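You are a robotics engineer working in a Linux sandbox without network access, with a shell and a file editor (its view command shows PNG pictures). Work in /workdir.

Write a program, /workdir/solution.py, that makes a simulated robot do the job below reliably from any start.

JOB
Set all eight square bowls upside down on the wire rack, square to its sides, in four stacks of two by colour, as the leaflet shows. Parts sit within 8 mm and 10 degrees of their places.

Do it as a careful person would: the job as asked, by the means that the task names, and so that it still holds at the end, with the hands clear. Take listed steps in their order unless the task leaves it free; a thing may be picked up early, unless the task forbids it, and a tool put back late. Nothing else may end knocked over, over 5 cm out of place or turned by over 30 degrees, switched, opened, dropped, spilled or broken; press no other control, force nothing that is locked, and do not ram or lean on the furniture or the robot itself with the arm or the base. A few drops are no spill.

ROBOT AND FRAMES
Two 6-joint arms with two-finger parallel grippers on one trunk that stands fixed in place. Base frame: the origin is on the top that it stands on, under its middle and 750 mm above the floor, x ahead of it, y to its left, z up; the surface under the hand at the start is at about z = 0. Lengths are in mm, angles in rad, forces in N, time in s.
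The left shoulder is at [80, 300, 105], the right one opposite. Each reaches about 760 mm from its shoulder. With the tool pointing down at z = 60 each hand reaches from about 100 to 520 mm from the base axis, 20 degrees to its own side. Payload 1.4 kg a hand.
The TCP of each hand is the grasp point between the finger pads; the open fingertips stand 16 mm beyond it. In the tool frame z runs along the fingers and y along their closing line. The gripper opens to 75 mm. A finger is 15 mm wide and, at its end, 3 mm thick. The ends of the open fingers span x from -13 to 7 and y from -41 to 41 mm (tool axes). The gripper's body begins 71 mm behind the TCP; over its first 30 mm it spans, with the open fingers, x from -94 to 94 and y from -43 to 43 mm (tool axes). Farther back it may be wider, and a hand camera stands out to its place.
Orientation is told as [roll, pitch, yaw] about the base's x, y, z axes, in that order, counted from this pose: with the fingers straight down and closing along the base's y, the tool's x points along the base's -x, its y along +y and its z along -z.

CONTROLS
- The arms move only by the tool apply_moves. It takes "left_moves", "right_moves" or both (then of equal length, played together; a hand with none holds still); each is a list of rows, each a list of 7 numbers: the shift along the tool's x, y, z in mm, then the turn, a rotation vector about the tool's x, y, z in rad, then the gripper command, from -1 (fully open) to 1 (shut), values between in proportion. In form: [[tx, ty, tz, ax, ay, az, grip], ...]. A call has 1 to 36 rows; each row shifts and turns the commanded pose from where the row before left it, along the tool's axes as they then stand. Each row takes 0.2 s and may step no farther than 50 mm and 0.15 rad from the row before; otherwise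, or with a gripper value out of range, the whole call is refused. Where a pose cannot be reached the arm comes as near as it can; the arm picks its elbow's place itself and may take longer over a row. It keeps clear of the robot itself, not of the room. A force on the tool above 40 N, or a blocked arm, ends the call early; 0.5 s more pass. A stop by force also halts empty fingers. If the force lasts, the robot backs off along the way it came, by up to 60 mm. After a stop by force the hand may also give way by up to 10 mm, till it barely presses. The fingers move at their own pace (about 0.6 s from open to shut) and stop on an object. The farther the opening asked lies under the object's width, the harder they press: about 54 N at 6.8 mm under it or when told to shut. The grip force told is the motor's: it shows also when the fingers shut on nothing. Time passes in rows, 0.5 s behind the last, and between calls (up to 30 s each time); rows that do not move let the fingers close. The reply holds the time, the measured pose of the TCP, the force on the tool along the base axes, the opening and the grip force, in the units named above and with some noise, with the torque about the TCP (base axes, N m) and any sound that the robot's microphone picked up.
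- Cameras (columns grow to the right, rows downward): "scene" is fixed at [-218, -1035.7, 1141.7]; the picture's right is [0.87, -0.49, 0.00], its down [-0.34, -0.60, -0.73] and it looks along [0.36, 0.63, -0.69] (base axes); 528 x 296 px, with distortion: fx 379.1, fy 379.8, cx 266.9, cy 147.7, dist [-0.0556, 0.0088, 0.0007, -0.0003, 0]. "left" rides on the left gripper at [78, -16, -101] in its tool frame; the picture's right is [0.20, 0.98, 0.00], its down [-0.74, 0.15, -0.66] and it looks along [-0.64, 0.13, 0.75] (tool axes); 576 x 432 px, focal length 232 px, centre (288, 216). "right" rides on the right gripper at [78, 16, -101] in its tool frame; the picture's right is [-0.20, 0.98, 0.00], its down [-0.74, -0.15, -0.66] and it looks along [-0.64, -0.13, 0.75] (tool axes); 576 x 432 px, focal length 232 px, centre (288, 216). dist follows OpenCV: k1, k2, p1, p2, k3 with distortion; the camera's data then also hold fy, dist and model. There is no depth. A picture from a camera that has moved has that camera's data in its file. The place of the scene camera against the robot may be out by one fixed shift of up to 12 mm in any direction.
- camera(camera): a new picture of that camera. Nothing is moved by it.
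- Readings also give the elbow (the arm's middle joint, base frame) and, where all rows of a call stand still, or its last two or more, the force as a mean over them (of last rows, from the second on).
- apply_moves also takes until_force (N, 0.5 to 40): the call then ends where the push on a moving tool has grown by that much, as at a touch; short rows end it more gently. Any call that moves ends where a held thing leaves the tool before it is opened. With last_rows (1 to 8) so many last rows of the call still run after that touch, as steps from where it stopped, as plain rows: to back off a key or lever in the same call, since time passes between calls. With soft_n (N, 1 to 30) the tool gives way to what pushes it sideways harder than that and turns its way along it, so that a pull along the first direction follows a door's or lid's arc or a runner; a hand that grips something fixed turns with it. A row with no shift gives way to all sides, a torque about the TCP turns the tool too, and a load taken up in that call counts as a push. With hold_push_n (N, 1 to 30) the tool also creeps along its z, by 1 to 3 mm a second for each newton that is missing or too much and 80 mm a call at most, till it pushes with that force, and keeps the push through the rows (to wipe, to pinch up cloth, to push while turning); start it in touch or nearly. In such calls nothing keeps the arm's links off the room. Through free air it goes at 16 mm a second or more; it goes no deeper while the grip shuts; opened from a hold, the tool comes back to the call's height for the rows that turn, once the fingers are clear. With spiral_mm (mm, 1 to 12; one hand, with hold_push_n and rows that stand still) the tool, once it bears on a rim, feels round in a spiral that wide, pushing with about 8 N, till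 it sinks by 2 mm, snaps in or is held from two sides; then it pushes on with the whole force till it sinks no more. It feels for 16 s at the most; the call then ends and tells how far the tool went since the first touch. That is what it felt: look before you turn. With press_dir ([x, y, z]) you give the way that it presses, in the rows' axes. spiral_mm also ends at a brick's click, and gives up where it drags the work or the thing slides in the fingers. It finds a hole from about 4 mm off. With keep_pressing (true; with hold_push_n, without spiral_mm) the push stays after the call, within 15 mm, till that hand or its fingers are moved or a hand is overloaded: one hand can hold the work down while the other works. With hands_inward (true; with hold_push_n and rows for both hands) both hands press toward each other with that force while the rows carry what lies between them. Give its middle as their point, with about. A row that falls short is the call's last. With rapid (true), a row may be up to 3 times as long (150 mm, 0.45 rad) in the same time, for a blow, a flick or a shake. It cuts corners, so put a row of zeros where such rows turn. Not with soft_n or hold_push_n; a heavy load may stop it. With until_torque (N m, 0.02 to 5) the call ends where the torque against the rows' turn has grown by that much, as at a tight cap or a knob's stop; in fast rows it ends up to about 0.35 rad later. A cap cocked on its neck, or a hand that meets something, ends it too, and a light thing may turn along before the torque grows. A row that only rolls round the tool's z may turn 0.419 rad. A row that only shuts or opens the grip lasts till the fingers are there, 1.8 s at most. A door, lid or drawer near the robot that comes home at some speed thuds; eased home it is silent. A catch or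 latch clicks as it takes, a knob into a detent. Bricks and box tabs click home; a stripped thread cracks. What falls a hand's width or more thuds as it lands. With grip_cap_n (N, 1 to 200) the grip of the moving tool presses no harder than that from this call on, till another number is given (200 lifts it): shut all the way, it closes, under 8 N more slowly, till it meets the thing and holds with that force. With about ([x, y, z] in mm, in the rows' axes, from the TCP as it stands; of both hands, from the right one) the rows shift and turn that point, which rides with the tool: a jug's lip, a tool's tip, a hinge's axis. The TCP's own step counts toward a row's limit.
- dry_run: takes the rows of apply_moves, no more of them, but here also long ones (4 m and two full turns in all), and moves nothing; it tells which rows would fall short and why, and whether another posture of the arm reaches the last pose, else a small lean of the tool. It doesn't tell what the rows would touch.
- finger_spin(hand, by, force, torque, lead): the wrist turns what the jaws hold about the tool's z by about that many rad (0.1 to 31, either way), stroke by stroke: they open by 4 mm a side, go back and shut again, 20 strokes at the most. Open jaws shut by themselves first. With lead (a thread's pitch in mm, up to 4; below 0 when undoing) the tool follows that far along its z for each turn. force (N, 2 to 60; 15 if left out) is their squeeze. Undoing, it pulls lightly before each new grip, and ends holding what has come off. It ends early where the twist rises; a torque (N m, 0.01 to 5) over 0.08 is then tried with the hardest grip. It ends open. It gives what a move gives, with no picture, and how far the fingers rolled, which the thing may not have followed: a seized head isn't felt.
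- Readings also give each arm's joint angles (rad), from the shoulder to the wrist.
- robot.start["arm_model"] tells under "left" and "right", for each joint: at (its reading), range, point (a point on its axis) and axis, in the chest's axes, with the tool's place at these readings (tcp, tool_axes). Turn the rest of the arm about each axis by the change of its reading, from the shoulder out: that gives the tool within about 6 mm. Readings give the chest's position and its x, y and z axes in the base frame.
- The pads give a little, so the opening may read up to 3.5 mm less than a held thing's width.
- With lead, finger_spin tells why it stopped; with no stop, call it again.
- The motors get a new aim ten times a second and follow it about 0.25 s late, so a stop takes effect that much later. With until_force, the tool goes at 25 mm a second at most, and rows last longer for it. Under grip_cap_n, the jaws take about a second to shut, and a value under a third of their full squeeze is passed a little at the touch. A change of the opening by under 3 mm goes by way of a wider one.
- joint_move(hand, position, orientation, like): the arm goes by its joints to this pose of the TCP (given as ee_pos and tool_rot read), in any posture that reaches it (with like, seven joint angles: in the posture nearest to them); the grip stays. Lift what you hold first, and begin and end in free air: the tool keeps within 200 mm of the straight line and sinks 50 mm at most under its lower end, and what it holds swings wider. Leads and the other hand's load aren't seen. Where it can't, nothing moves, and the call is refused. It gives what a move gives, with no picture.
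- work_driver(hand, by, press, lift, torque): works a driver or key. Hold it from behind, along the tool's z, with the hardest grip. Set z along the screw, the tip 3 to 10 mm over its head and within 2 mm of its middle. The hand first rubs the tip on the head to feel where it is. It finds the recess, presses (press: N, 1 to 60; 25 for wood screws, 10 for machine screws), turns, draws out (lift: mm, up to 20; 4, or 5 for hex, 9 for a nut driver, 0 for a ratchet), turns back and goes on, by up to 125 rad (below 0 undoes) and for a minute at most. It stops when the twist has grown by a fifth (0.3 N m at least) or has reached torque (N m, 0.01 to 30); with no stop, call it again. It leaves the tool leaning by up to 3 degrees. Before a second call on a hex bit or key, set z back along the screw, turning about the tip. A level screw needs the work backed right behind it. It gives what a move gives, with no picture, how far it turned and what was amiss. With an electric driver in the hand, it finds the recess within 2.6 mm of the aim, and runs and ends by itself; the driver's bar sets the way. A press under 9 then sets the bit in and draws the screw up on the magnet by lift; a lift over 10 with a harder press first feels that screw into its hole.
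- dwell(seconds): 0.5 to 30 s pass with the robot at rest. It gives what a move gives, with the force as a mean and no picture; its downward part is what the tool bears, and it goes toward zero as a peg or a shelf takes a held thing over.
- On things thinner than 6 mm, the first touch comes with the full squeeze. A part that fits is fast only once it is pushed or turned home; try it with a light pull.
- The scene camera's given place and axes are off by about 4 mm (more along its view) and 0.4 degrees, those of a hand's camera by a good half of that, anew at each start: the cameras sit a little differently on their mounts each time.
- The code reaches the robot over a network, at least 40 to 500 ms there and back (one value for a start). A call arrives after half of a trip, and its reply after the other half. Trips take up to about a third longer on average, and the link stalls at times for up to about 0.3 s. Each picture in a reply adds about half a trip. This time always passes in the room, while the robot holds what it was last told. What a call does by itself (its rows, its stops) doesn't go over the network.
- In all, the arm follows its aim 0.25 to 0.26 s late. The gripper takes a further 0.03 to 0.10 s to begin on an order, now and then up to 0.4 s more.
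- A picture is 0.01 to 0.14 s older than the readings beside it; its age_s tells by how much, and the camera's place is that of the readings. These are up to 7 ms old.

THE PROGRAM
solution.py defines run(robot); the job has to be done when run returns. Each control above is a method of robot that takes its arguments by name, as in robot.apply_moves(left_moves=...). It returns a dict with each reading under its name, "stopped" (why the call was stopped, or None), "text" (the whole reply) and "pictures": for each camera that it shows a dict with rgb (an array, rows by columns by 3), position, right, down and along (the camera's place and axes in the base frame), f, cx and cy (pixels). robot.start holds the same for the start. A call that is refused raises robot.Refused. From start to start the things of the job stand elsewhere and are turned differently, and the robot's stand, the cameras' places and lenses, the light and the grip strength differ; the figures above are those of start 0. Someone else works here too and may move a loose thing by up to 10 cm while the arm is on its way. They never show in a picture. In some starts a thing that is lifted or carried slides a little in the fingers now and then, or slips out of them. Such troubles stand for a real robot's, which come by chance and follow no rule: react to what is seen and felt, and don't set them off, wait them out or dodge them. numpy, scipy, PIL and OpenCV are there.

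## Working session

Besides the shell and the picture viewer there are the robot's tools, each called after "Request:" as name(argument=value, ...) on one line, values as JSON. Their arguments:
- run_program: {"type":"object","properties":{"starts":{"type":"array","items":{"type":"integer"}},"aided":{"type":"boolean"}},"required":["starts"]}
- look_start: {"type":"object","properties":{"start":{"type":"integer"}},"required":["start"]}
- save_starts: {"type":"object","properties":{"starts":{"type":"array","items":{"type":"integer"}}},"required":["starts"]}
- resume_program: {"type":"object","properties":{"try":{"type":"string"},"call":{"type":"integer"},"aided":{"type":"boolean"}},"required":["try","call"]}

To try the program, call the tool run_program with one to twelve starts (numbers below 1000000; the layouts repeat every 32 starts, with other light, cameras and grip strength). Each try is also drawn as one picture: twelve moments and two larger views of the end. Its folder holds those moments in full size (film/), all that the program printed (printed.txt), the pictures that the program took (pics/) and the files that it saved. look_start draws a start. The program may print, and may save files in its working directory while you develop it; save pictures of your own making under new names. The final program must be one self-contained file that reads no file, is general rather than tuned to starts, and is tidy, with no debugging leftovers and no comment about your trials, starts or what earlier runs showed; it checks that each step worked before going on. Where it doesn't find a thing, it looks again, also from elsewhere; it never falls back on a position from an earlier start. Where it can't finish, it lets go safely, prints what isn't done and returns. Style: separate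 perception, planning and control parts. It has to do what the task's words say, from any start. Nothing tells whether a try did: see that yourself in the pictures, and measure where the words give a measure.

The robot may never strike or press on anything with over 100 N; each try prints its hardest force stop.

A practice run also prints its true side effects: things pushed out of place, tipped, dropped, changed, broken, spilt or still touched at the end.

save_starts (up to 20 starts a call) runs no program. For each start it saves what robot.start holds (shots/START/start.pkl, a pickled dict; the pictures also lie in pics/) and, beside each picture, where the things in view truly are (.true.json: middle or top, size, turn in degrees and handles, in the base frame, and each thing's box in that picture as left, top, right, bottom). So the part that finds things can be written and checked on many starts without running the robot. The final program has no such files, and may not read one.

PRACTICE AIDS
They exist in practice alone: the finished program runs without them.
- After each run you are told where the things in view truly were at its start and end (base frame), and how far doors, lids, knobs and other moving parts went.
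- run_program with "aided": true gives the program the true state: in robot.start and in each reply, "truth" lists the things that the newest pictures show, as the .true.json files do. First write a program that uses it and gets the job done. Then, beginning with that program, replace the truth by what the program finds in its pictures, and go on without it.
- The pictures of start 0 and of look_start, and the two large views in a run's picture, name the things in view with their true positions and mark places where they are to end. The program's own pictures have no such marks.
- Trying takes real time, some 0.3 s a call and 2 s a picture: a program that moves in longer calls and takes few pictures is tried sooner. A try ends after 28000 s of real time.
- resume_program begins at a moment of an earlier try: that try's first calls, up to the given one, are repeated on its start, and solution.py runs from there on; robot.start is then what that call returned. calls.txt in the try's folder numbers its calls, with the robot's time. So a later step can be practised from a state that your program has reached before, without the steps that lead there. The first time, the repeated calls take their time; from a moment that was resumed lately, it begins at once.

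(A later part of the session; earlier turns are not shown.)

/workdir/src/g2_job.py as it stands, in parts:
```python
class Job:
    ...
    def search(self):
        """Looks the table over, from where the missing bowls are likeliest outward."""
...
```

```bash
cd /workdir; awk '$1>=289 && $1<=404' runs/035_start8/trace.txt | cut -c1-200
```

```text
289  580.2   trk right pink True m 1.00 s 0.82 n1 est [-256.5  -86.1   87.2] tilt 2 err [-1.5  0.9  2.2] ttilt 2 ('inhand', [0.2, -0.3, -0.1, -1.4, -0.4, -1.8], 'w', 2.5)
289  580.2 == hand_over right pink
289  580.2   plan tilt 121 [ 7. 14. 86.] turn 66
291  589.8   trk right pink True m 0.97 s 0.82 n1 est [ 58.3  74.1 311.8] tilt 120 err [-0.7 -1.9  1.8] ttilt 120 ('inhand', [-0.7, 0.5, 0.8, -1.2, 0.5, -1.7], 'w', 2.5)
291  589.8   hover right True 0.128 seen 0.12 [-0.   0.1 -0.8  0.1  0.1  0.1] [394.16 -40.55  -0.01]
293  593.0   settle right 1 [3.4 0.5] [1.6 0.3] [-1.9, -3.1, 0.5]
294  594.3   grip left 75.0 74.8 0.1 [1.6, 0.1, 1.0] 1.3s other 2.5
298  600.0   trk left pink True m 0.96 s 0.47 n1 est [ 54.4  81.6 267.8] tilt 120 err [-1.6  1.6  2.8] ttilt 120 ('inhand', [2.2, 2.1, -2.8, -0.7, -2.2, -3.7], 'w', 2.5)
301  603.9   settle left 2 [2.9 0.2] [1.4 0.2] [6.2, 1.3, 4.9]
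302  603.9   trk left pink True m 0.94 s 0.68 n1 est [ 54.9  80.9 267.5] tilt 121 err [-1.1  0.9  1.5] ttilt 121 ('inhand', [1.8, 1.6, -2.0, -0.7, -1.1, -2.4], 'w', 2.5)
304  607.1   grip left 67.0 72.6 53.8 [5.9, 1.5, 3.7] 1.2s other 2.5
305  608.7   relax left 72.5 53.8 [0.9, 1.4, 1.9]
306  609.8   grip left 75.0 75.1 0.1 [-2.7, 0.0, -1.2] 1.1s other 2.5
308  611.9   grip left 67.0 73.2 55.5 [9.0, 0.7, 5.4] 1.1s other 2.5
309  613.4   relax left 73.1 54.9 [-1.8, 0.9, 0.2]
310  614.9   grip right 6.0 7.0 0.0 [-0.4, -1.7, 0.8] 1.5s other 72.8
311  619.0   part left 72.7 53.7 [1.1 0.2] 4.1s
311  619.0 == lower left pink  
312  619.0   trk left pink True m 0.89 s 0.59 n1 est [ 47.2  62.9 205.6] tilt 178 err [-0.8  0.9  0.6] ttilt 179 ('inhand', [-2.0, 0.5, 0.9, 0.7, -1.8, 0.1], 'w', 72.7)
312  619.0   hover left True 0.168 seen 0.17 [-0.2 -0.2 -0.2  0.1  0.  -0. ] [394.27 -40.57  -0.01]
315  623.0   settle left 2 [3.8 0.8] [1.9 0.4] [1.3, -1.4, -0.4]
316  624.5   grip left 75.0 74.9 0.2 [-1.2, 1.3, -3.3] 1.5s other 35.8
318  627.3   grip left 67.0 66.8 0.1 [2.6, -1.1, 0.3] 1.3s other 35.8
318  627.3 == inspect
320  632.4   rack left True 0.099 seen 0.45 [-3.6 -2.4 -0.8 -0.5  0.5  0.3] [394.21 -40.42  -0.01]
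320  632.4   trk left yellow True m 0.99 s 0.97 n1 est [-50.8  64.1 173.1] tilt 180 err [-0.8  1.1  2.1] ttilt 180 149.4
320  632.4   trk left green True m 0.94 s 0.74 n1 est [-47.9 -52.1 171.5] tilt 180 err [0.1 0.9 0.5] ttilt 180 149.4
320  632.4   trk left pink True m 0.87 s 0.66 n2 est [ 41.6  67.  187. ] tilt 176 err [-6.4  3.   2. ] ttilt 171 None
320  632.4   trk left blue True m 0.95 s 0.76 n1 est [ 49.8 -54.9 179.5] tilt 180 err [-0.2  1.1 -1.5] ttilt 180 159.4
320  632.4   trk left yellow True m 0.99 s 1.00 n1 est [-162.4  266.1   24.5] tilt 1 err [-4.4  4.1  2.5] ttilt 0 0.0
322  637.9   rack right True 0.134 seen 0.50 [-2.2  0.3  1.1  0.3  0.1 -0.1] [393.96 -41.04  -0.01]
322  637.9   trk right green True m 0.96 s 0.96 n1 est [-48.3 -53.1 170.8] tilt 180 err [-0.3 -0.1 -0.2] ttilt 180 149.4
322  637.9   trk right blue True m 0.97 s 0.53 n1 est [ 50.  -56.6 179.5] tilt 179 err [ 0.  -0.6 -1.5] ttilt 180 159.4
322  637.9   trk right yellow True m 0.96 s 0.93 n1 est [-49.6  62.9 171.2] tilt 179 err [ 0.4 -0.1  0.2] ttilt 180 149.4
322  637.9   trk right pink True m 0.85 s 0.83 n1 est [ 41.4  60.7 187.3] tilt 177 err [-6.6 -3.3  2.3] ttilt 171 None
322  637.9 == take pink
324  645.1   grip left 75.0 75.0 0.1 [1.6, -2.4, 3.3] 1.2s other 35.8
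327  649.9   trk left pink True m 0.84 s 0.62 n17 est [ 40.   66.5 184.4] tilt 177 err [-8.   2.5 -0.6] ttilt 171 None
331  655.0   settle left 3 [9.6 0.6] [1.7 0.4] [2.6, -3.1, 3.7]
332  655.0   trk left pink True m 0.84 s 0.62 n17 est [ 47.   67.1 181.3] tilt 180 err [-1.   3.1 -3.7] ttilt 171 159.4
332  655.0 PRINT the pink bowl lies elsewhere than planned
332  655.0 == recover
333  657.5 == inspect
335  660.3   rack left True 0.102 seen 0.51 [-3.3 -0.5 -1.4 -0.1  0.2  0.1] [394.02 -40.96  -0.01]
335  660.3   trk left yellow True m 0.98 s 1.00 n1 est [-51.2  63.  173.4] tilt 180 err [-1.2 -0.   2.4] ttilt 180 149.4
335  660.3   trk left green True m 0.99 s 0.64 n1 est [-48.6 -53.1 172.7] tilt 180 err [-0.6 -0.1  1.7] ttilt 180 149.4
335  660.3   trk left pink True m 0.91 s 0.74 n2 est [ 45.   64.6 185.4] tilt 180 err [-3.   0.6  0.4] ttilt 171 159.4
335  660.3   trk left blue True m 0.94 s 0.74 n1 est [ 49.  -55.9 182.2] tilt 180 err [-1.   0.1  1.2] ttilt 180 159.4
335  660.3   trk left yellow True m 0.94 s 0.66 n1 est [-161.4  265.4   22.8] tilt 0 err [-3.4  3.4  0.8] ttilt 0 0.0
337  664.4   rack right True 0.117 seen 0.40 [ 0.9  0.3 -0.  -0.2 -0.1  0.1] [393.96 -40.91  -0.01]
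337  664.4   trk right green True m 0.98 s 1.00 n1 est [-49.1 -53.4 171.8] tilt 180 err [-1.1 -0.4  0.8] ttilt 180 149.4
337  664.4   trk right yellow True m 0.92 s 0.53 n1 est [-50.5  62.8 171.5] tilt 180 err [-0.5 -0.2  0.5] ttilt 180 149.4
337  664.4   trk right blue True m 0.93 s 0.61 n1 est [ 48.7 -56.5 179.7] tilt 180 err [-1.3 -0.5 -1.3] ttilt 180 159.4
337  664.4   trk right pink True m 0.72 s 0.77 n11 est [ 41.3  62.2 185.5] tilt 179 err [-6.7 -1.8  0.5] ttilt 171 159.4
337  664.4   trk right green True m 1.00 s 1.00 n1 est [ -87.  -280.5   22.6] tilt 0 err [-1.   0.5  0.6] ttilt 0 0.0
337  664.4 == take pink
341  672.7   trk left pink True m 0.89 s 0.66 n2 est [ 43.2  66.1 184.1] tilt 180 err [-4.8  2.1 -0.9] ttilt 171 159.4
342  674.8   settle left 0 [1.1 0.4] [1.1 0.4] [5.3, -5.2, 4.5]
343  674.8   trk left pink True m 0.74 s 0.62 n17 est [ 39.9  65.3 184.1] tilt 180 err [-8.1  1.3 -0.9] ttilt 171 159.4
345  678.2   grip left 67.0 72.3 47.5 [3.8, -2.9, 2.7] 1.3s other 35.8
346  679.6   relax left 72.3 46.2 [7.6, -8.7, 6.6]
347  680.7   grip left 75.0 75.1 0.0 [-0.6, 0.2, -1.4] 1.1s other 35.8
349  683.0   grip left 67.0 72.8 55.4 [3.9, -4.6, 3.5] 1.0s other 35.8
350  684.4   relax left 72.7 55.2 [1.2, -1.8, 1.1]
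352  686.7   trk left pink True m 0.85 s 0.70 n2 est [ 40.5  61.9 253.6] tilt 167 err [-8.5 -0.1 -2.4] ttilt 177 ('inhand', [-4.3, 1.7, -0.2, 6.6, 5.9, 5.7], 'w', 72.7)
352  686.7 == set_down left pink
354  693.5   trk left pink True m 0.98 s 0.92 n1 est [-281.4  516.1   95.7] tilt 171 err [-2.4  4.1  3.7] ttilt 171 ('inhand', [5.8, 2.2, -7.7, 6.2, -4.1, 4.4], 'w', 71.3)
356  697.9   grip left 75.0 75.0 0.0 [0.0, 0.4, 2.3] 1.6s other 35.8
358  701.1   grip left 67.0 67.4 0.1 [-0.9, -2.0, -2.6] 1.2s other 35.8
360  703.0   trk left pink True m 1.00 s 0.59 n1  0.0
360  703.0 == inspect
362  706.5   rack right False 0.068 seen 0.37 [0. 0. 0. 0. 0. 0.] [393.96 -40.91  -0.01]
362  706.5   rack right False 0.069 seen 0.38 [0. 0. 0. 0. 0. 0.] [393.96 -40.91  -0.01]
364  715.9   rack right True 0.114 seen 0.35 [-0.4 -1.2 -1.8 -0.1  0.1 -0. ] [394.09 -41.05  -0.01]
364  715.9   trk right green True m 0.91 s 0.96 n1  149.4
364  715.9   trk right blue True m 0.99 s 0.72 n1  159.4
364  715.9   trk right yellow True m 0.96 s 0.68 n1  149.4
364  715.9   trk right pink True m 0.83 s 0.82 n8  None
366  720.6   rack left True 0.091 seen 0.44 [-1.5 -1.  -0.7 -0.4  0.2  0. ] [394.13 -41.12  -0.01]
366  720.6   trk left yellow True m 0.94 s 0.93 n1  149.4
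366  720.6   trk left green True m 0.96 s 0.68 n1  149.4
366  720.6   trk left pink True m 0.92 s 0.62 n1  149.4
366  720.6   trk left blue True m 0.88 s 0.75 n1  159.4
366  720.6   trk left yellow True m 0.96 s 0.63 n1  0.0
366  720.6 == take pink
368  726.3   grip left 75.0 74.8 0.0 [-1.4, 0.9, -2.5] 1.2s other 35.8
371  732.4   trk left pink True m 0.90 s 0.64 n1  149.4
372  734.6   settle left 0 [1.6 0.4] [1.6 0.4] [0.3, 0.9, 2.4]
373  734.6   trk left pink True m 0.93 s 1.00 n1  149.4
375  737.8   grip left 67.0 73.6 52.5 [-2.2, 1.8, 0.6] 1.2s other 35.8
376  739.3   relax left 73.6 52.5 [-6.1, 3.4, -2.8]
378  741.5   trk left pink True m 0.99 s 0.90 n1  ('inhand', [-0.5, 0.2, 0.3, 0.9, 0.2, 0.5], 'w', 73.3)
378  741.5 == stack left pink
380  748.5 == lower left pink  
381  748.5   trk left pink True m 0.90 s 0.91 n1  ('inhand', [-0.6, 0.0, 0.1, -1.0, -0.7, -0.6], 'w', 73.3)
381  748.5   hover left True 0.186 seen 0.19 [-1.  -0.6 -0.8  0.1 -0.3  0.2] [394.13 -40.88  -0.01]
384  752.8   settle left 2 [3.7 0.6] [3.  0.4] [4.4, -4.4, 0.8]
385  754.3   grip left 75.0 74.8 0.0 [2.1, -2.6, -0.3] 1.5s other 35.8
387  757.1   grip left 67.0 67.1 0.1 [2.6, -3.0, 2.1] 1.2s other 35.8
387  757.1 == inspect
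389  760.2   rack left True 0.114 seen 0.49 [-1.7 -0.6 -1.  -0.1  0.1  0.1] [394.19 -40.77  -0.01]
389  760.2   trk left yellow True m 0.97 s 1.00 n1  149.4
389  760.2   trk left green True m 0.99 s 0.64 n1  149.4
389  760.2   trk left pink True m 0.92 s 0.73 n1  None
389  760.2   trk left blue True m 0.84 s 0.75 n11  159.4
391  765.7   rack right True 0.094 seen 0.40 [-0.5 -1.4  0.2  0.1 -0.  -0.1] [393.97 -41.32  -0.01]
391  765.7   trk right green True m 0.97 s 0.93 n1  149.4
391  765.7   trk right blue True m 0.77 s 0.86 n17  159.4
391  765.7   trk right yellow True m 0.97 s 0.84 n1  149.4
391  765.7   trk right pink True m 0.80 s 0.77 n8  None
391  765.7 == take pink
393  772.6   grip left 75.0 75.0 0.0 [1.1, -0.3, -0.4] 1.5s other 35.8
396  777.9   trk left pink True m 0.96 s 0.93 n1  0.0
397  779.8   settle left 0 [2.  0.3] [2.  0.3] [1.3, 0.1, 4.2]
398  779.8   trk left pink True m 0.98 s 1.00 n1  0.0
400  783.1   grip left 67.0 73.3 52.2 [1.4, -0.5, 5.5] 1.2s other 35.8
401  784.5   relax left 73.3 52.0 [-0.8, -1.3, -1.0]
403  786.5   trk left pink True m 0.98 s 0.91 n1 est [-275.4  504.9   88.9] tilt 178 err [-2.4  3.9  2.9] ttilt 180 ('inhand', [-0.3, 0.6, -0.1, 0.7, -1.3, -0.9], 'w', 73.3)
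403  786.5 == stack left pink
404  790.6 !! apply_moves 66.8 35.8 stopped in row 11 (left hand): the held thing left the tool; the comma ['heard: thud']
404  790.6 PRINT the pink bowl has slipped from the left hand
404  790.6 PRINT stopped in row 11 (left hand): the held thing left the tool; the commanded pose is now the measured one
404  790.6 == recover
```

```bash
cd /workdir; cat > dev/seat.py <<'E'
import sys,re,glob
for run in sys.argv[1:]:
  for d in sorted(glob.glob(f'/workdir/runs/{run}*')):
    L=open(d+'/trace.txt').read().split('\n')
    for i,l in enumerate(L):
        m=re.search(r'== lower (\w+) (\w+)',l)
        if not m: continue
        col=m[2]; inh=None; st=None; after=None; notes=''
        for k in L[i+1:i+30]:
            if '== take' in k or '== search' in k: break
            if 'inhand' in k and col in k and inh is None: inh=k
            if 'settle' in k and st is None: st=k
            if 'PRINT' in k: notes+=k.split('PRINT')[1][:30]
            if 'trk' in k and col in k and 'inhand' not in k and 'ttilt' in k and after is None:
                e=re.search(r'est \[(.*?)\].*err \[(.*?)\] ttilt (\d+)',k)
                est=[float(x) for x in e[1].split()]; err=[float(x) for x in e[2].split()]
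                if est[2]>150: after=[round(a-b) for a,b in zip(est,err)],e[3]
        e=inh and re.search(r'est \[(.*?)\] tilt (\d+) err \[(.*?)\] ttilt (\d+).*inhand\', (\[.*?\]), .w., ([\d.]+)',inh)
        print(d.split('/')[-1],l[:4],col[:2],e and (e[1].split()[2],e[3],e[4],e[5],e[6]),st and st.split('settle')[1].split(']',1)[1],after,notes)
E
python dev/seat.py 035 | tr -d "'" | tr -s ' '
```

```text
035_start10 89 bl (197.5, 0.3 -0.9 0.5, 178, [-1.3, 0.0, -2.9, -0.4, 0.8, 0.6], 71.4) [1.8 0.4] [4.8, 6.2, 4.3] ([50, -53, 171], 180) 
035_start10 126 pi (197.3, -2.8 -0.5 0.3, 180, [0.3, 0.8, -0.3, 1.0, -1.2, -0.3], 72.9) [1.8 0.4] [1.3, -0.4, 0.4] ([50, 61, 171], 180) 
035_start10 163 gr (196.5, -1.8 -1.2 0.5, 178, [-2.6, 0.1, -0.8, 1.3, -1.6, 1.9], 72.2) [0.7 0.2] [3.6, 1.5, 0.6] ([-49, -54, 171], 180) 
035_start10 201 ye (192.1, -2.1 0.4 1.1, 179, [-1.3, -0.1, -2.7, -0.2, 0.8, 0.9], 71.8) [0.7 0.4] [5.0, -1.4, 3.4] ([-48, 63, 171], 180) 
035_start10 254 bl (214., -2.8 0. 2. , 177, [0.0, 0.0, 0.0, 0.0, 0.0, 0.0], 71.8) [2.3 0.6] [2.3, 2.9, 3.1] ([50, -53, 181], 180) 
035_start10 316 pi (209., -1.8 -0.2 1. , 179, [-0.4, -0.0, -3.4, -0.2, -1.6, 0.4], 71.0) [2.3 0.5] [-2.3, 3.8, 0.0] ([48, 62, 181], 180) 
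035_start10 371 gr (204.1, 0.6 0.4 -0.9, 178, [-1.0, 0.3, -3.6, 1.0, -2.6, -0.2], 72.4) [0.7 0.1] [3.6, 6.5, 4.8] ([-48, -55, 181], 180) 
035_start10 423 ye (203.7, -1.3 -0.4 1.7, 178, [-3.0, 0.3, -0.7, 0.4, -0.1, 0.7], 72.1) [1.1 0.1] [4.5, -8.4, 5.2] ([-49, 63, 181], 180) all eight bowls are in their 
035_start11 52 bl (203.3, 0.2 -0.4 1.3, 178, [-1.3, 0.8, -0.2, 2.0, -0.4, 0.1], 73.2) [2.5 0.7] [5.2, 2.0, 4.4] ([49, -56, 171], 180) 
035_start11 88 pi (204.6, -1.1 2. -0.4, 179, [-1.4, -1.0, 0.5, 0.0, -0.1, 2.2], 73.1) [2.4 0.2] [-2.5, 6.8, -0.9] ([49, 62, 171], 180) 
035_start11 124 gr (198.3, 1.9 -1.3 0.3, 179, [-1.0, 0.3, -0.9, 0.8, -0.4, -0.4], 73.1) [1.4 0.5] [2.1, 2.7, 1.8] ([-51, -55, 171], 179) 
035_start11 160 ye (195.9, -0.8 0.3 -0.1, 177, [-1.0, 0.6, -1.7, 1.5, -3.7, 0.8], 72.1) [2.1 0.4] [3.3, -8.0, 4.9] ([-48, 64, 171], 180) 
035_start11 214 bl (209.2, 0.9 -0.8 -0.8, 179, [-0.1, 1.4, -2.1, 4.4, -1.3, 3.5], 73.2) [1. 0.2] [0.9, 0.0, -0.5] ([48, -58, 181], 180) 
035_start11 274 pi (209.5, -0.7 -0.7 0.5, 179, [-1.4, -0.0, 0.3, 0.2, -2.3, 0.5], 72.7) [1.8 0.2] [4.4, -5.0, 3.5] ([49, 61, 181], 180) 
035_start11 316 gr (204.2, 0.1 -1.5 1.2, 180, [-0.7, -0.3, -0.4, -0.7, 0.2, -0.2], 73.1) [1.6 0.2] [3.8, 2.5, 1.5] ([-49, -55, 181], 180) 
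035_start11 368 ye (210.5, -2.3 -0.3 1.5, 179, [0.5, 0.2, -0.6, 0.8, -0.4, 0.1], 73.3) [0.8 0.2] [-1.0, 0.5, -0.5] ([-48, 64, 171], 180) all eight bowls are in their 
035_start12 76 bl (196.3, -0.9 0.2 1.3, 179, [-2.5, 0.4, -0.2, 0.4, 0.4, -0.7], 72.7) [2.3 0.7] [0.6, 0.8, 1.6] ([50, -56, 171], 180) 
035_start12 109 pi (199.5, -0.7 2. -1.5, 178, [-2.6, -0.4, -1.6, -1.3, -0.0, -0.2], 72.2) [2.2 0.6] [3.1, -3.5, 3.9] ([49, 62, 171], 180) 
035_start12 148 gr (196.6, -0.5 -0.1 -0.4, 180, [-2.1, -0.2, -1.2, -1.1, -0.7, -1.2], 72.3) [2. 0.5] [0.6, 1.8, 1.6] ([-50, -54, 171], 180) 
035_start12 184 ye (194.7, -1.1 0.7 -0.3, 179, [-4.3, -0.2, 0.4, -1.3, -1.6, -1.1], 71.9) [0.9 0.7] [1.7, -3.0, 2.9] ([-48, 61, 171], 180) 
035_start12 235 bl (211.2, -0.8 0.6 0.2, 178, [-2.5, -0.6, -1.8, -1.3, -1.1, -0.1], 71.4) [1.5 0.2] [3.6, 3.8, 1.3] ([49, -55, 181], 180) 
035_start12 294 pi (205.6, -0.8 0.4 0.6, 179, [-3.1, -0.2, -0.8, -0.7, -2.1, 0.0], 71.9) [0.7 0.4] [0.0, 0.1, 0.2] ([50, 61, 182], 178) 
035_start12 345 gr (205.8, -0.8 -0.5 0.8, 178, [-2.8, -0.4, -1.5, -1.3, 0.2, -0.9], 71.6) [0.6 0.1] [2.7, 7.8, 4.8] ([-48, -54, 181], 180) 
035_start12 384 ye (202.2, -0.1 -1.1 0.2, 179, [-2.7, 0.2, -0.4, 0.2, -0.1, -0.1], 72.7) [0.6 0.2] [1.8, -5.2, 3.5] ([-48, 61, 181], 180) all eight bowls are in their 
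035_start13 53 bl (204.3, 0.3 -1.3 1.3, 178, [-2.5, -0.1, 1.4, -0.5, 0.6, -1.0], 73.0) [2.1 0.6] [1.5, 3.9, 0.3] ([48, -54, 171], 180) 
035_start13 88 pi (202.5, -2. 0.5 -1.5, 179, [-0.5, -0.7, -1.0, -1.3, -1.3, -0.2], 73.1) [2.9 0.3] [10.6, -4.4, 4.1] ([48, 61, 171], 180) 
035_start13 127 gr (198.3, 0.2 -0.5 0.3, 179, [-2.2, 0.4, 0.5, 1.7, 0.1, -0.1], 72.8) [1.8 0.2] [3.2, 2.1, 4.7] ([-49, -56, 171], 180) 
035_start13 163 ye (193.1, 0.9 0.9 -3.9, 175, [-3.5, -3.0, -1.6, -12.3, -10.5, -5.5], 72.8) None ([-71, 65, 172], 3) the yellow bowl has slid in t the yellow bowl has slipped f stopped in row 12 (left hand)
035_start13 212 ye (189.9, 0.1 0.4 -6.1, 177, [-3.4, -3.1, -3.9, -11.8, -11.0, -6.4], 73.1) [1.9 0.4] [2.7, -2.8, 2.0] ([-48, 63, 171], 180) the yellow bowl has slid in t
035_start13 218 ye (217.9, -0.4 2.4 0.9, 171, [-4.3, -1.3, 3.7, -5.2, -2.5, -1.3], 72.8) [1.9 0.4] [2.7, -2.8, 2.0] ([-48, 63, 171], 180) 
035_start13 278 bl (204.9, 1.1 1. -0.1, 179, [-4.5, -0.6, 3.4, -0.5, 0.7, 0.3], 73.1) [2.3 0.3] [2.8, 3.0, 2.8] ([48, -54, 181], 180) 
035_start13 334 pi (204.8, -0.6 1.3 -0.2, 179, [-0.8, -0.3, -1.0, -0.8, -2.2, 0.6], 72.8) [3. 0.3] [0.3, 2.2, 0.6] ([49, 61, 181], 180) 
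035_start3 52 bl (202.6, -0.3 -0.9 1.6, 178, [0.0, 0.0, 0.0, 0.0, 0.0, 0.0], 72.8) [2.3 0.8] [4.4, 3.5, 4.9] ([49, -56, 171], 180) 
035_start3 85 pi (202.5, -1.8 0.5 -0.5, 178, [-1.6, 0.3, -0.1, 2.3, 0.9, 1.2], 72.7) [5. 0.5] [-9.8, 5.2, -7.8] ([48, 59, 171], 180) 
035_start3 124 gr (195.2, -1.1 -0.6 0.2, 179, [-2.0, 0.3, -1.0, 1.5, -0.8, 1.0], 72.5) [1. 0.2] [0.4, -1.6, -0.9] ([-49, -54, 171], 180) 
035_start3 160 ye (192.3, -2.1 1.7 0.3, 179, [-2.1, 0.1, -0.6, 1.0, -0.0, 1.9], 72.5) [0.8 0.3] [5.2, -2.4, 4.0] ([-48, 61, 171], 180) 
035_start3 216 bl (212.8, 0.1 -0.5 2.8, 178, [0.0, 0.0, 0.0, 0.0, 0.0, 0.0], 72.1) [1.9 0.7] [6.7, 4.3, 3.4] ([48, -56, 181], 179) 
035_start3 290 pi (209.9, -2.4 1.4 0.9, 179, [-3.2, 0.4, 1.9, 1.5, -2.0, 0.4], 72.0) [1.8 0.3] [0.4, -0.8, -0.4] ([50, 56, 182], 177) 
035_start3 427 gr (203.7, -0.4 0.3 -0.3, 179, [-1.7, -0.7, -1.7, -0.2, 0.2, 2.3], 72.3) [1.1 0.2] [-1.1, -2.1, 0.7] ([-49, -54, 181], 180) 
035_start3 482 ye (209.8, -1.2 0.2 1.8, 179, [0.8, 0.3, -0.6, 0.2, -1.2, -0.7], 73.0) [2.2 0.2] [0.5, -4.6, 1.8] ([-48, 60, 181], 180) not done: the upper pink bowl
035_start6 120 bl (194.5, 0.5 0.1 0.5, 179, [-3.7, 0.3, 1.8, 1.0, 1.0, 0.1], 72.8) [2.2 0.4] [4.3, 4.9, 3.4] ([50, -54, 171], 180) 
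035_start6 155 pi (198.1, -0.4 1.1 0.1, 180, [-2.7, 0.4, -1.1, 1.1, -1.5, 0.6], 71.8) [2.4 0.5] [4.4, -5.7, 0.7] ([50, 62, 171], 180) 
035_start6 227 gr (198.9, 0.8 -0.2 -0.1, 179, [-8.9, -0.2, 5.8, -0.4, -1.7, 0.4], 71.2) [1.5 0.2] [0.4, 0.7, 0.4] ([-49, -53, 171], 180) 
035_start6 291 ye (195.6, 0.3 2.2 0.6, 177, [-1.3, -0.0, -1.1, -1.4, -3.7, -1.1], 72.2) [4.5 0.6] [-1.5, 5.5, 0.3] ([-48, 62, 171], 180) 
035_start6 362 bl (208., -1.2 0.5 -1. , 175, [-0.5, 0.4, -2.8, -0.3, -4.7, -0.5], 72.4) [0.8 0.3] [9.2, 4.9, 6.0] ([49, -51, 181], 180) 
035_start6 511 pi (209.2, -0.7 1. 1.2, 177, [-5.0, 0.3, 1.5, 1.2, -4.9, 0.5], 71.2) [1.7 0.3] [-3.6, 6.6, -2.2] ([48, 62, 181], 180) 
035_start6 547 gr (205.7, -1. 0.2 -0.3, 179, [-1.7, -0.9, -1.1, -0.1, 1.1, 1.3], 72.2) [0.8 0.8] [2.8, 5.1, 4.6] ([-49, -53, 181], 180) 
035_start6 593 ye (205.5, -1.5 0.7 0.5, 173, [-0.0, 0.3, -1.3, 1.7, -7.6, 1.8], 72.2) [1.9 0.6] [4.6, -7.2, 5.2] ([-48, 64, 181], 180) all eight bowls are in their 
035_start8 56 bl (199.5, 0. -0.2 0.5, 179, [-0.6, 0.4, -0.5, 1.4, -0.7, 1.2], 73.1) [1.2 0.6] [2.3, 0.8, 4.4] ([50, -56, 171], 180) 
035_start8 93 pi (197.1, -0.6 1.1 1.1, 178, [-1.6, 0.3, 0.2, 0.3, 0.3, 0.3], 73.1) [1.6 0.3] [-0.7, 0.5, 0.5] ([50, 62, 171], 180) 
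035_start8 134 gr (196.9, -0. -0.7 0.9, 179, [-2.2, 0.0, -0.0, 0.1, -1.2, -0.5], 72.4) [0.6 0.3] [2.5, 4.5, 3.2] ([-49, -53, 171], 180) 
035_start8 171 ye (198.3, -1.7 1. 0.3, 179, [-1.1, -0.1, -0.8, 0.6, -0.9, 1.1], 72.6) [1.4 0.4] [-1.7, 1.0, -0.7] ([-48, 60, 171], 180) 
035_start8 231 bl (208., 0.2 -0. -1. , 178, [-0.3, 0.1, -1.3, 0.8, -1.0, 1.0], 73.1) [2.3 0.8] [3.9, 1.3, 3.6] ([49, -56, 181], 180) 
035_start8 311 pi (205.6, -0.8 0.9 0.6, 179, [-2.0, 0.5, 0.9, 0.7, -1.8, 0.1], 72.7) [1.9 0.4] [1.3, -1.4, -0.4] ([48, 64, 185], 171) 
035_start8 380 pi None [3. 0.4] [4.4, -4.4, 0.8] None 
035_start8 524 gr (208.6, -2.2 0.5 0.6, 179, [-1.2, -0.2, -2.6, -1.1, -0.9, -0.6], 71.7) [2.4 0.6] [5.6, 1.5, 2.0] ([-48, -53, 171], 180) 
035_start8 609 ye (211.3, -3.2 -0. 0.3, 179, [0.3, 0.1, -0.4, 0.8, 0.0, 0.4], 72.9) [2. 0.4] [-0.1, 0.1, 0.2] ([-50, 63, 171], 180) what is on the rack has shift not done: the upper pink bowl
035_start8 617 ye (223., -0.1 0.1 1. , 176, [0.5, -0.2, -0.8, -1.3, -1.0, -0.6], 72.8) [2. 0.4] [-0.1, 0.1, 0.2] ([-49, 64, 181], 180) not done: the upper pink bowl
035_start9 72 bl (200.9, 0.3 -0.7 1.9, 178, [0.8, 1.3, -1.4, 0.8, 1.2, -0.6], 72.8) [1.1 0. ] [-4.9, -2.0, -0.5] ([49, -53, 171], 180) 
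035_start9 111 pi (204.1, -0.6 1.3 0.1, 179, [-1.8, -0.3, 1.7, -0.8, -1.3, 0.2], 72.7) [2.1 0.8] [-0.2, 2.7, -5.0] ([50, 63, 171], 180) 
035_start9 147 gr (199.6, -2.4 0.3 0.6, 179, [-1.6, 0.4, 0.8, -0.0, -0.3, -0.9], 73.0) [0.7 0.1] [7.3, 1.0, 4.9] ([-47, -56, 171], 180) 
035_start9 198 ye (198.7, -2. 0.7 1.7, 180, [-1.1, -0.1, 0.5, 0.7, -0.7, 1.6], 73.1) [1.1 0.5] [-2.1, 0.8, -3.3] ([-48, 61, 171], 180) 
035_start9 253 bl (212.6, -1.2 0.1 0.6, 179, [-0.1, -0.7, 0.3, -0.1, 0.0, 0.6], 72.8) [2.1 0.5] [-1.7, -0.3, 0.5] ([49, -53, 181], 180) 
035_start9 306 pi (212.5, -1. 0.8 0.5, 180, [-0.6, 0.5, 0.3, 0.5, -0.9, -0.0], 72.9) [1.5 0.4] [0.6, -0.3, -0.1] ([49, 64, 181], 180) 
035_start9 356 gr (209.6, -2.5 0.2 -0.4, 179, [-0.2, 1.0, 0.5, 1.0, -1.0, -1.7], 73.1) [1.6 0.4] [3.9, 0.0, 1.7] ([-46, -56, 171], 180) 
035_start9 410 ye (208.9, -0.6 -0.2 0.9, 179, [-1.3, -0.2, 0.4, -0.5, 0.3, 0.1], 73.0) [2. 0.9] [1.2, -1.3, 2.2] ([-48, 62, 181], 180) 
035_start9 545 gr None [1.7 0.6] [2.0, 4.7, 3.2] None 
035_start9 567 ye (209.7, 2. 2. 0.7, 176, [-0.7, 0.3, 0.4, -0.1, -1.1, -1.1], 73.3) [0.4 0.4] [-3.3, 1.4, 0.0] ([-49, 61, 171], 180) 
035_start9 591 gr (227., 2. -2.1 1. , 175, [-0.9, -0.1, 0.2, -0.2, 0.4, 0.4], 73.3) [1.7 0.6] [-0.3, 2.3, 3.1] ([-49, -53, 181], 179) 
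035_start9 627 ye (210.4, -1.2 -1. 0.4, 179, [-1.1, 0.4, 0.5, 1.4, 0.7, 0.4], 73.3) [1.3 0.4] [3.6, -1.0, 3.4] ([-49, 61, 171], 180) all eight bowls are in their 
```

```bash
cd /workdir; grep -h -o "out of reach[^\"]*" runs/035_start*/calls.txt | cut -c1-250 | sort | uniq -c | sort -rn | head; sed -n 258,262p runs/035_start8/calls.txt | cut -c1-400; grep -c "out of reach" runs/035_start*/trace.txt
```

```text
258 541.1 s apply_moves
259 541.4 s camera
260 543.2 s apply_moves
261 544.3 s joint_move
262 545.3 s apply_moves
runs/035_start10/trace.txt:3
runs/035_start11/trace.txt:0
runs/035_start12/trace.txt:4
runs/035_start13/trace.txt:0
runs/035_start3/trace.txt:0
runs/035_start6/trace.txt:3
runs/035_start8/trace.txt:16
runs/035_start9/trace.txt:0
```

```bash
cd /workdir; awk '$1>=410 && $1<=433' runs/035_start9/trace.txt | cut -c1-180; echo; awk '$1>=85 && $1<=97' runs/035_start3/trace.txt | cut -c1-180;  awk '$1>=290 && $1<=320' runs/035_start3/trace.txt | cut -c1-180
```

```text
410  699.0   part left 73.0 59.0 [3.1 1.6] 3.5s
410  699.0 == lower left yellow  
411  699.0   trk left yellow True m 0.96 s 0.59 n1 est [-51.6  58.8 208.9] tilt 178 err [-0.6 -0.2  0.9] ttilt 179 ('inhand', [-1.3, -0.2, 0.4, -0.5, 0.3, 0.1], 'w', 73.0)
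411  699.0   hover left True 0.133 seen 0.23 [ 0.1 -0.6  0.3  0.  -0.1  0. ] [385.   -40.05  -0.  ]
412  700.3   settle left 0 [2.  0.9] [2.  0.9] [1.2, -1.3, 2.2]
413  701.6   grip left 75.0 75.0 0.0 [1.2, -2.4, 2.5] 1.3s other 35.7
415  703.9   grip left 67.0 67.0 0.1 [1.0, 0.3, -2.1] 1.1s other 35.7
415  703.9 == inspect
417  706.7   rack left True 0.099 seen 0.47 [-2.   0.2 -1.7  0.2  0.2  0.2] [385.12 -39.97  -0.  ]
417  706.7   trk left yellow True m 0.96 s 1.00 n1 est [-49.5  60.7 184.1] tilt 179 err [-1.5 -1.3  3.1] ttilt 180 None
417  706.7   trk left green True m 0.97 s 0.62 n1 est [-46.2 -55.7 182.7] tilt 180 err [-0.2 -0.7  1.7] ttilt 180 159.4
417  706.7   trk left pink True m 0.96 s 0.68 n1 est [ 47.1  63.5 182.4] tilt 180 err [-1.9 -0.5  1.4] ttilt 180 159.4
417  706.7   trk left blue True m 0.95 s 0.69 n1 est [ 48.2 -52.2 182.5] tilt 180 err [-0.8  0.8  1.5] ttilt 180 159.4
419  712.9   rack right True 0.106 seen 0.40 [ 0.2 -1.5 -1.4 -0.1 -0.1 -0.1] [384.75 -40.24  -0.  ]
419  712.9   trk right green True m 0.92 s 0.93 n1 est [-46.  -56.2 182.2] tilt 180 err [-0.  -1.2  1.2] ttilt 180 159.4
419  712.9   trk right blue True m 0.88 s 0.88 n1 est [ 48.8 -53.2 181.4] tilt 180 err [-0.2 -0.2  0.4] ttilt 180 159.4
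419  712.9   trk right yellow True m 0.98 s 0.79 n1 est [-48.6  57.3 183.6] tilt 180 err [-0.6 -4.7  2.6] ttilt 180 None
419  712.9   trk right pink True m 1.00 s 0.41 n1 est [ 48.2  62.6 181.3] tilt 180 err [-0.8 -1.4  0.3] ttilt 180 159.4
419  712.9 == take yellow
421  718.8   grip left 75.0 75.1 0.0 [0.7, -3.7, 2.4] 1.0s other 35.7
424  722.5   trk left yellow True m 1.00 s 0.65 n1 est [-47.9  62.5 181.3] tilt 180 err [0.1 0.5 0.3] ttilt 180 159.4
425  723.8   settle left 0 [2.  0.6] [2.  0.6] [0.8, -5.4, 4.7]
426  723.8   trk left yellow True m 1.00 s 1.00 n1 est [-47.3  62.7 181.8] tilt 179 err [0.7 0.7 0.8] ttilt 180 159.4
428  726.0   grip left 67.0 73.4 53.7 [0.4, -4.2, 3.0] 1.0s other 35.7
429  727.2   relax left 73.4 53.1 [-1.6, -0.5, 0.0]
431  728.9   trk left yellow True m 0.89 s 0.69 n1 est [-52.8  56.  246.9] tilt 166 err [-5.8 -0.  -1.1] ttilt 173 ('inhand', [-7.9, 0.5, 4.6, -1.3, 7.7, -0.9], 'w', 73.4)
431  728.9 == stack left yellow
432  733.1 !! apply_moves 69.5 35.7 stopped in row 15 (left hand): the held thing left the tool; the comma ['heard: thud']
432  733.1 PRINT the yellow bowl has slipped from the left hand
432  733.1 PRINT stopped in row 15 (left hand): the held thing left the tool; the commanded pose is now the measured one
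432  733.1 == recover
433  733.9   grip left 75.0 74.5 0.0 [0.2, 1.2, -3.8] 0.8s other 35.7
433  733.9 == inspect

 85  175.7   part left 72.7 48.5 [7.6 1. ] 3.9s
 85  175.7 == lower left pink  
 86  175.7   trk left pink True m 0.94 s 0.92 n1 est [ 49.2  64.5 202.5] tilt 178 err [-1.8  0.5 -0.5] ttilt 178 ('inhand', [-1.6, 0.3, -0.1, 2.3, 0.9, 1.2], 'w', 72.7)
 86  175.7   hover left True 0.140 seen 0.37 [ 0.4  0.6 -0.2  0.2  0.4  0.1] [382.76 -33.75   0.01]
 89  179.1   settle left 2 [4.8 0.7] [5.  0.5] [-9.8, 5.2, -7.8]
 90  180.4   grip left 75.0 74.8 0.0 [3.5, -0.8, 3.5] 1.3s other 35.9
 92  182.6   grip left 67.0 66.7 0.1 [0.0, -0.3, -2.1] 0.9s other 35.9
 92  182.6 == inspect
 94  186.7   rack left True 0.150 seen 0.53 [ 0.1 -0.5 -0.8  0.1 -0.1  0. ] [382.84 -33.55   0.01]
 94  186.7   trk left pink True m 0.98 s 1.00 n1 est [ 46.7  61.2 171.7] tilt 178 err [-1.3  2.2  0.7] ttilt 180 None
 94  186.7   trk left blue True m 0.94 s 0.73 n1 est [ 47.3 -54.2 171.9] tilt 180 err [-1.7  1.8  0.9] ttilt 180 149.4
 94  186.7   trk left yellow True m 1.00 s 0.53 n1 est [-94.2 265.5  22. ] tilt 0 err [-2.2  1.5 -0. ] ttilt 0 0.0
 96  193.2   rack right True 0.111 seen 0.52 [ 0.5 -0.7  0.1 -0.1 -0.1  0.1] [382.64 -33.8    0.01]
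 96  193.2   trk right blue True m 0.92 s 0.91 n1 est [ 48.4 -56.1 171.3] tilt 179 err [-0.6 -0.1  0.3] ttilt 180 149.4
 96  193.2   trk right pink True m 0.99 s 1.00 n1 est [ 46.8  59.1 171.5] tilt 178 err [-1.2  0.1  0.5] ttilt 180 None
 96  193.2   trk right green True m 1.00 s 0.62 n1 est [-161.9 -290.7   21.6] tilt 0 err [ 0.1 -0.7 -0.4] ttilt 0 0.0
 96  193.2 == take green
290  518.8   part left 72.0 46.1 [4.7 0.5] 3.7s
290  518.8 == lower left pink  
291  518.8   trk left pink True m 0.85 s 0.61 n2 est [ 42.6  60.4 209.9] tilt 178 err [-2.4  1.4  0.9] ttilt 179 ('inhand', [-3.2, 0.4, 1.9, 1.5, -2.0, 0.4], 'w', 72.0)
291  518.8   hover left True 0.158 seen 0.15 [-0.7 -0.2  0.2  0.  -0.  -0.1] [382.24 -33.87   0.02]
294  522.1   settle left 2 [7.1 1.3] [1.8 0.3] [0.4, -0.8, -0.4]
295  523.5   grip left 75.0 75.2 0.1 [2.7, -3.6, 1.3] 1.4s other 35.8
297  525.7   grip left 67.0 67.1 0.0 [3.5, -2.8, 1.9] 1.1s other 35.8
297  525.7 == inspect
299  529.8   rack left True 0.109 seen 0.51 [-3.7  0.3 -1.2  0.2  0.7  0.2] [382.38 -33.96   0.01]
299  529.8   trk left yellow True m 0.99 s 1.00 n1 est [-50.3  60.7 174.4] tilt 180 err [-2.3 -0.3  3.4] ttilt 180 149.4
299  529.8   trk left green True m 0.97 s 0.66 n1 est [-49.1 -54.4 173.4] tilt 180 err [-0.1 -0.4  2.4] ttilt 180 149.4
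299  529.8   trk left pink True m 0.91 s 0.73 n1 est [ 47.2  57.1 184.7] tilt 177 err [-2.8  1.1  2.7] ttilt 177 None
299  529.8   trk left blue True m 0.78 s 0.73 n11 est [ 47.3 -56.3 181.5] tilt 180 err [-0.7  0.7  0.5] ttilt 179 159.4
299  529.8   trk left yellow True m 0.98 s 1.00 n1 est [-97.8 265.6  24.4] tilt 1 err [-5.8  1.6  2.4] ttilt 0 0.0
301  533.7   rack right True 0.095 seen 0.48 [ 1.1 -0.2 -0.  -0.2 -0.2  0.1] [382.33 -33.94   0.02]
301  533.7   trk right green True m 1.00 s 1.00 n1 est [-49.6 -54.1 172.6] tilt 180 err [-0.6 -0.1  1.6] ttilt 180 149.4
301  533.7   trk right yellow True m 1.00 s 0.65 n1 est [-49.6  60.6 171.9] tilt 180 err [-1.6 -0.4  0.9] ttilt 180 149.4
301  533.7   trk right blue True m 0.83 s 0.59 n17 est [ 47.4 -56.5 181.7] tilt 180 err [-0.6  0.5  0.7] ttilt 179 159.4
301  533.7   trk right pink True m 0.99 s 0.77 n1 est [ 48.7  56.  184.3] tilt 177 err [-1.3  0.   2.3] ttilt 177 None
301  533.7   trk right green True m 1.00 s 0.72 n1 est [-163.4 -289.6   22.9] tilt 0 err [-1.4  0.4  0.9] ttilt 0 0.0
301  533.7 == take pink
303  538.2   grip left 75.0 75.1 0.0 [0.9, -2.8, 1.8] 1.0s other 35.8
306  542.4   trk left pink True m 0.80 s 0.62 n17 est [ 49.7  59.  182. ] tilt 179 err [-0.3  3.   0. ] ttilt 177 159.4
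310  546.7   settle left 3 [7.3 0.5] [1.5 0.5] [-1.1, 0.6, 0.4]
311  546.7   trk left pink True m 0.80 s 0.62 n17 est [ 49.3  58.4 182.2] tilt 179 err [-0.7  2.4  0.2] ttilt 177 159.4
313  549.5   grip left 67.0 72.9 49.7 [1.8, -3.1, 4.1] 0.9s other 35.8
314  550.8   relax left 72.9 49.4 [-2.1, 4.2, -3.1]
316  552.9   trk left pink True m 0.81 s 0.71 n2 est [ 52.4  51.1 244.2] tilt 167 err [-1.6  0.1  1.2] ttilt 167 ('inhand', [0.1, 0.7, -0.4, 2.6, -0.4, 2.9], 'w', 72.9)
316  552.9 == stack left pink
317  557.1 !! apply_moves 67.1 35.8 stopped in row 14 (left hand): the held thing left the tool; the comma ['heard: thud']
317  557.1 PRINT the pink bowl has slipped from the left hand
317  557.1 PRINT stopped in row 14 (left hand): the held thing left the tool; the commanded pose is now the measured one
317  557.1 == recover
318  558.0 !! apply_moves 75.2 35.8 None ['heard: thud']
318  558.0   grip left 75.0 75.2 0.0 [1.2, -1.0, 0.9] 0.9s other 35.8
318  558.0 == inspect
```

```bash
cd /workdir; awk '$1>=366' runs/035_start13/trace.txt | grep -v -E "trk \w+ (blue|pink|yellow) True" | cut -c1-180 | head -90; ls runs/035_start13/film
```

```text
366  719.6   settle left 0 [0.7 0.2] [0.7 0.2] [0.1, 2.1, 2.5]
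367  719.6   trk left green True m 1.00 s 0.94 n1 est [-146.9  323.8   24.5] tilt 1 err [-2.9  0.8  2.5] ttilt 0 0.0
368  721.4   settle left 0 [0.5 0.3] [0.5 0.3] [0.4, 3.8, 3.0]
369  722.5   grip left 0.0 2.3 53.4 [-0.9, 1.4, 1.2] 1.1s other 36.3
371  724.7   trk left green True m 0.99 s 0.88 n1 est [-133.9  339.8   97.3] tilt 2 err [-1.9  0.8  3.3] ttilt 2 ('inhand', [1.4, -0.2, 1.7, 1.8, -0.7, 2.0], 'w', 2.3)
371  724.7 == hand_over left green
371  724.7   plan tilt 132 [ -2. -10.  87.] turn 66
373  733.9   trk left green True m 1.00 s 0.86 n1 est [-55.1 -66.  317.1] tilt 130 err [-0.1  1.   1.1] ttilt 130 ('inhand', [-0.1, -0.5, 2.9, 2.1, 4.2, 2.7], 'w', 2.5)
373  733.9   hover left True 0.101 seen 0.12 [ 0.9  0.2 -0.5  0.  -0.4 -0. ] [381.83 -36.6   -0.  ]
374  736.1   settle left 0 [1.5 0.4] [1.5 0.4] [2.3, -1.2, 2.5]
375  737.3   grip right 75.0 74.9 0.1 [3.1, 2.3, 2.0] 1.2s other 2.5
378  741.6   trk right green True m 0.90 s 0.43 n1 est [-52.1 -71.2 265.2] tilt 132 err [-2.1 -1.2 -0.8] ttilt 132 ('inhand', [4.2, 0.6, -0.4, 1.5, 2.6, 1.0], 'w', 2.5)
379  743.3   settle right 0 [0.9 0.4] [0.9 0.4] [5.1, -3.2, 4.5]
380  743.3   trk right green True m 0.90 s 0.69 n1 est [-51.8 -71.1 265.1] tilt 132 err [-1.8 -1.1  0.1] ttilt 132 ('inhand', [3.7, 0.5, -0.5, 1.4, 1.6, 2.0], 'w', 2.5)
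382  746.5   grip right 67.0 73.3 50.3 [0.0, -0.5, 0.2] 1.2s other 2.5
383  747.8   relax right 73.3 50.1 [4.3, -0.7, 1.7]
384  749.3   grip left 6.0 6.4 0.1 [0.2, 1.4, 1.2] 1.5s other 73.3
385  752.0 !! apply_moves 35.3 66.8 stopped in row 10 (right hand): the held thing left the tool; the comm []
385  752.0 PRINT the green bowl has slipped from the right hand
385  752.0 PRINT stopped in row 10 (right hand): the held thing left the tool; the commanded pose is now the measured one
385  752.0 == recover
386  753.2   grip right 75.0 74.7 0.1 [-1.8, -0.5, -1.2] 1.2s other 35.3
390  758.8 == inspect
392  761.8   rack right True 0.082 seen 0.44 [ 0.6 -0.6 -0.5 -0.4 -0.1  0.1] [381.88 -36.59  -0.  ]
392  761.8   trk right green None m 0.57 s 1.00 n17 est [-48.8 -57.  171. ] tilt 180 err [ 0.2 -1.   0. ] ttilt 180 149.4
392  761.8   trk right yellow None m 0.65 s 0.46 n14 est [-48.5  62.1 170.8] tilt 180 err [-2.5 -7.9 -0.2] ttilt 180 149.4
394  768.4   rack left True 0.088 seen 0.34 [-0.3 -1.2  0.1 -0.1  0.2 -0.2] [381.82 -36.54  -0.  ]
394  768.4   trk left green None m 0.64 s 0.72 n17 est [-48.8 -57.  171. ] tilt 180 err [ 0.2 -1.   0. ] ttilt 180 149.4
394  768.4   new left green m 0.75 s 0.46 est [-64.6  -8.2 188.1] tilt 131 err [-0.6  6.8 -2.9] ttilt 149 None
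394  768.4 == take yellow
396  774.4   grip left 75.0 74.6 0.1 [0.0, 0.0, 0.0] 1.1s other 74.7
400  780.5   settle left 0 [0.8 0.3] [0.8 0.3] [5.7, -3.7, 4.7]
403  783.4   grip left 67.0 73.2 44.6 [4.0, -4.1, 3.6] 1.1s other 74.7
404  784.8   relax left 73.2 44.8 [2.3, -1.0, -0.5]
406  786.7 == set_down left yellow
410  800.2   grip left 75.0 75.2 0.2 [4.1, -0.4, 1.5] 1.4s other 74.7
412  802.6   grip left 67.0 67.0 0.1 [1.7, 1.2, -2.3] 1.0s other 74.7
414  804.3 == inspect
416  809.4   rack right True 0.120 seen 0.59 [-1.4 -1.1 -0.5  0.   0.2 -0.2] [381.54 -37.    -0.  ]
416  809.4   trk right green True m 0.76 s 0.72 n14  None
418  815.1   rack left True 0.115 seen 0.44 [ 2.9  2.5  4.   0.2 -0.4 -0.1] [381.38 -36.75  -0.  ]
418  815.1   trk left green True m 0.91 s 0.73 n1  None
418  815.1 == take green
422  827.9   trk right green None m 0.51 s 0.64 n8  None
426  832.7   settle right 3 [2.6 0.3] [3.  0.7] [-0.7, -3.4, -1.6]
427  832.7   trk right green None m 0.47 s 0.74 n8  None
427  832.7 PRINT the green bowl is not seen where it was
427  832.7 == recover
428  834.1   grip left 75.0 75.0 0.0 [1.6, -0.7, 0.8] 1.4s other 74.7
429  835.9 == inspect
431  839.0   rack left True 0.113 seen 0.45 [ 3.3 -1.   1.2 -0.4 -0.7  0.2] [381.53 -36.93  -0.  ]
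431  839.0   trk left green True m 0.83 s 0.57 n14  None
433  846.3   rack right True 0.120 seen 0.54 [-0.8 -0.4 -0.2  0.1  0.2 -0.1] [381.47 -37.08  -0.  ]
433  846.3   trk right green True m 0.73 s 0.72 n14  None
433  846.3 == take green
437  858.5   trk right green None m 0.59 s 0.61 n8  None
438  860.5   settle right 0 [1.  0.1] [1.  0.1] [0.0, -9.2, -4.1]
439  860.5   trk right green None m 0.48 s 0.78 n8  None
439  860.5 PRINT the green bowl is not seen where it was
439  860.5 == recover
440  862.9 == inspect
442  866.4   rack left True 0.119 seen 0.44 [ 2.7  0.1  0.6  0.  -0.6 -0. ] [381.51 -37.11  -0.  ]
442  866.4   trk left green True m 0.96 s 0.59 n1  None
444  873.6   rack right True 0.131 seen 0.58 [ 0.4  0.1  0.2  0.  -0.1 -0. ] [381.47 -37.12  -0.  ]
444  873.6   trk right green True m 0.73 s 0.72 n14  None
444  873.6 == take green
448  885.5   trk left green None m 0.67 s 0.70 n8  None
449  887.3   settle left 0 [1.4 0.5] [1.4 0.5] [-1.3, 1.2, 3.6]
450  887.3   trk left green False m 0.35 s 1.00 n8  None
450  887.3 PRINT the green bowl is not seen where it was
450  887.3 == recover
451  889.9 == inspect
453  893.1   rack right True 0.127 seen 0.49 [-0.9  0.8  0.7  0.1  0.1  0.1] [381.47 -37.01  -0.  ]
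453  893.1   trk right green None m 0.62 s 1.00 n17  149.4
453  893.1   new right green m 0.98 s 0.71  None
455  902.9   rack left True 0.101 seen 0.48 [ 2.9 -1.3  0.6  0.1 -0.5  0.3] [381.59 -36.7   -0.  ]
455  902.9   trk left green True m 0.87 s 0.68 n1  None
455  902.9   trk left green True m 0.92 s 0.49 n1  149.4
455  902.9 == examine green
458  909.1   trk right green None m 0.65 s 0.71 n14  None
460  915.7   trk right green True m 0.87 s 0.68 n1  None
462  920.1   trk right green True m 0.77 s 0.70 n14  None
462  920.1 PRINT neither hand can take the green bowl
463  923.1 PRINT not done: the lower yellow bowl is not in its place
463  923.1 PRINT not done: the upper green bowl is not in its place
463  923.1 PRINT not done: the upper yellow bowl is not in its place
463  923.1 cal [ 0.1  0.5  0.8  0.2 -0.2  0.7] [0.1 3.2 1.6] [-0.5 -0.2 -0.1  0.7  2.1  2. ] [ 0.2 -3.6 -2.2]
00_0s.png
01_42s.png
02_88s.png
03_114s.png
04_146s.png
05_212s.png
06_269s.png
07_384s.png
08_479s.png
09_608s.png
10_839s.png
11_923s.png
```

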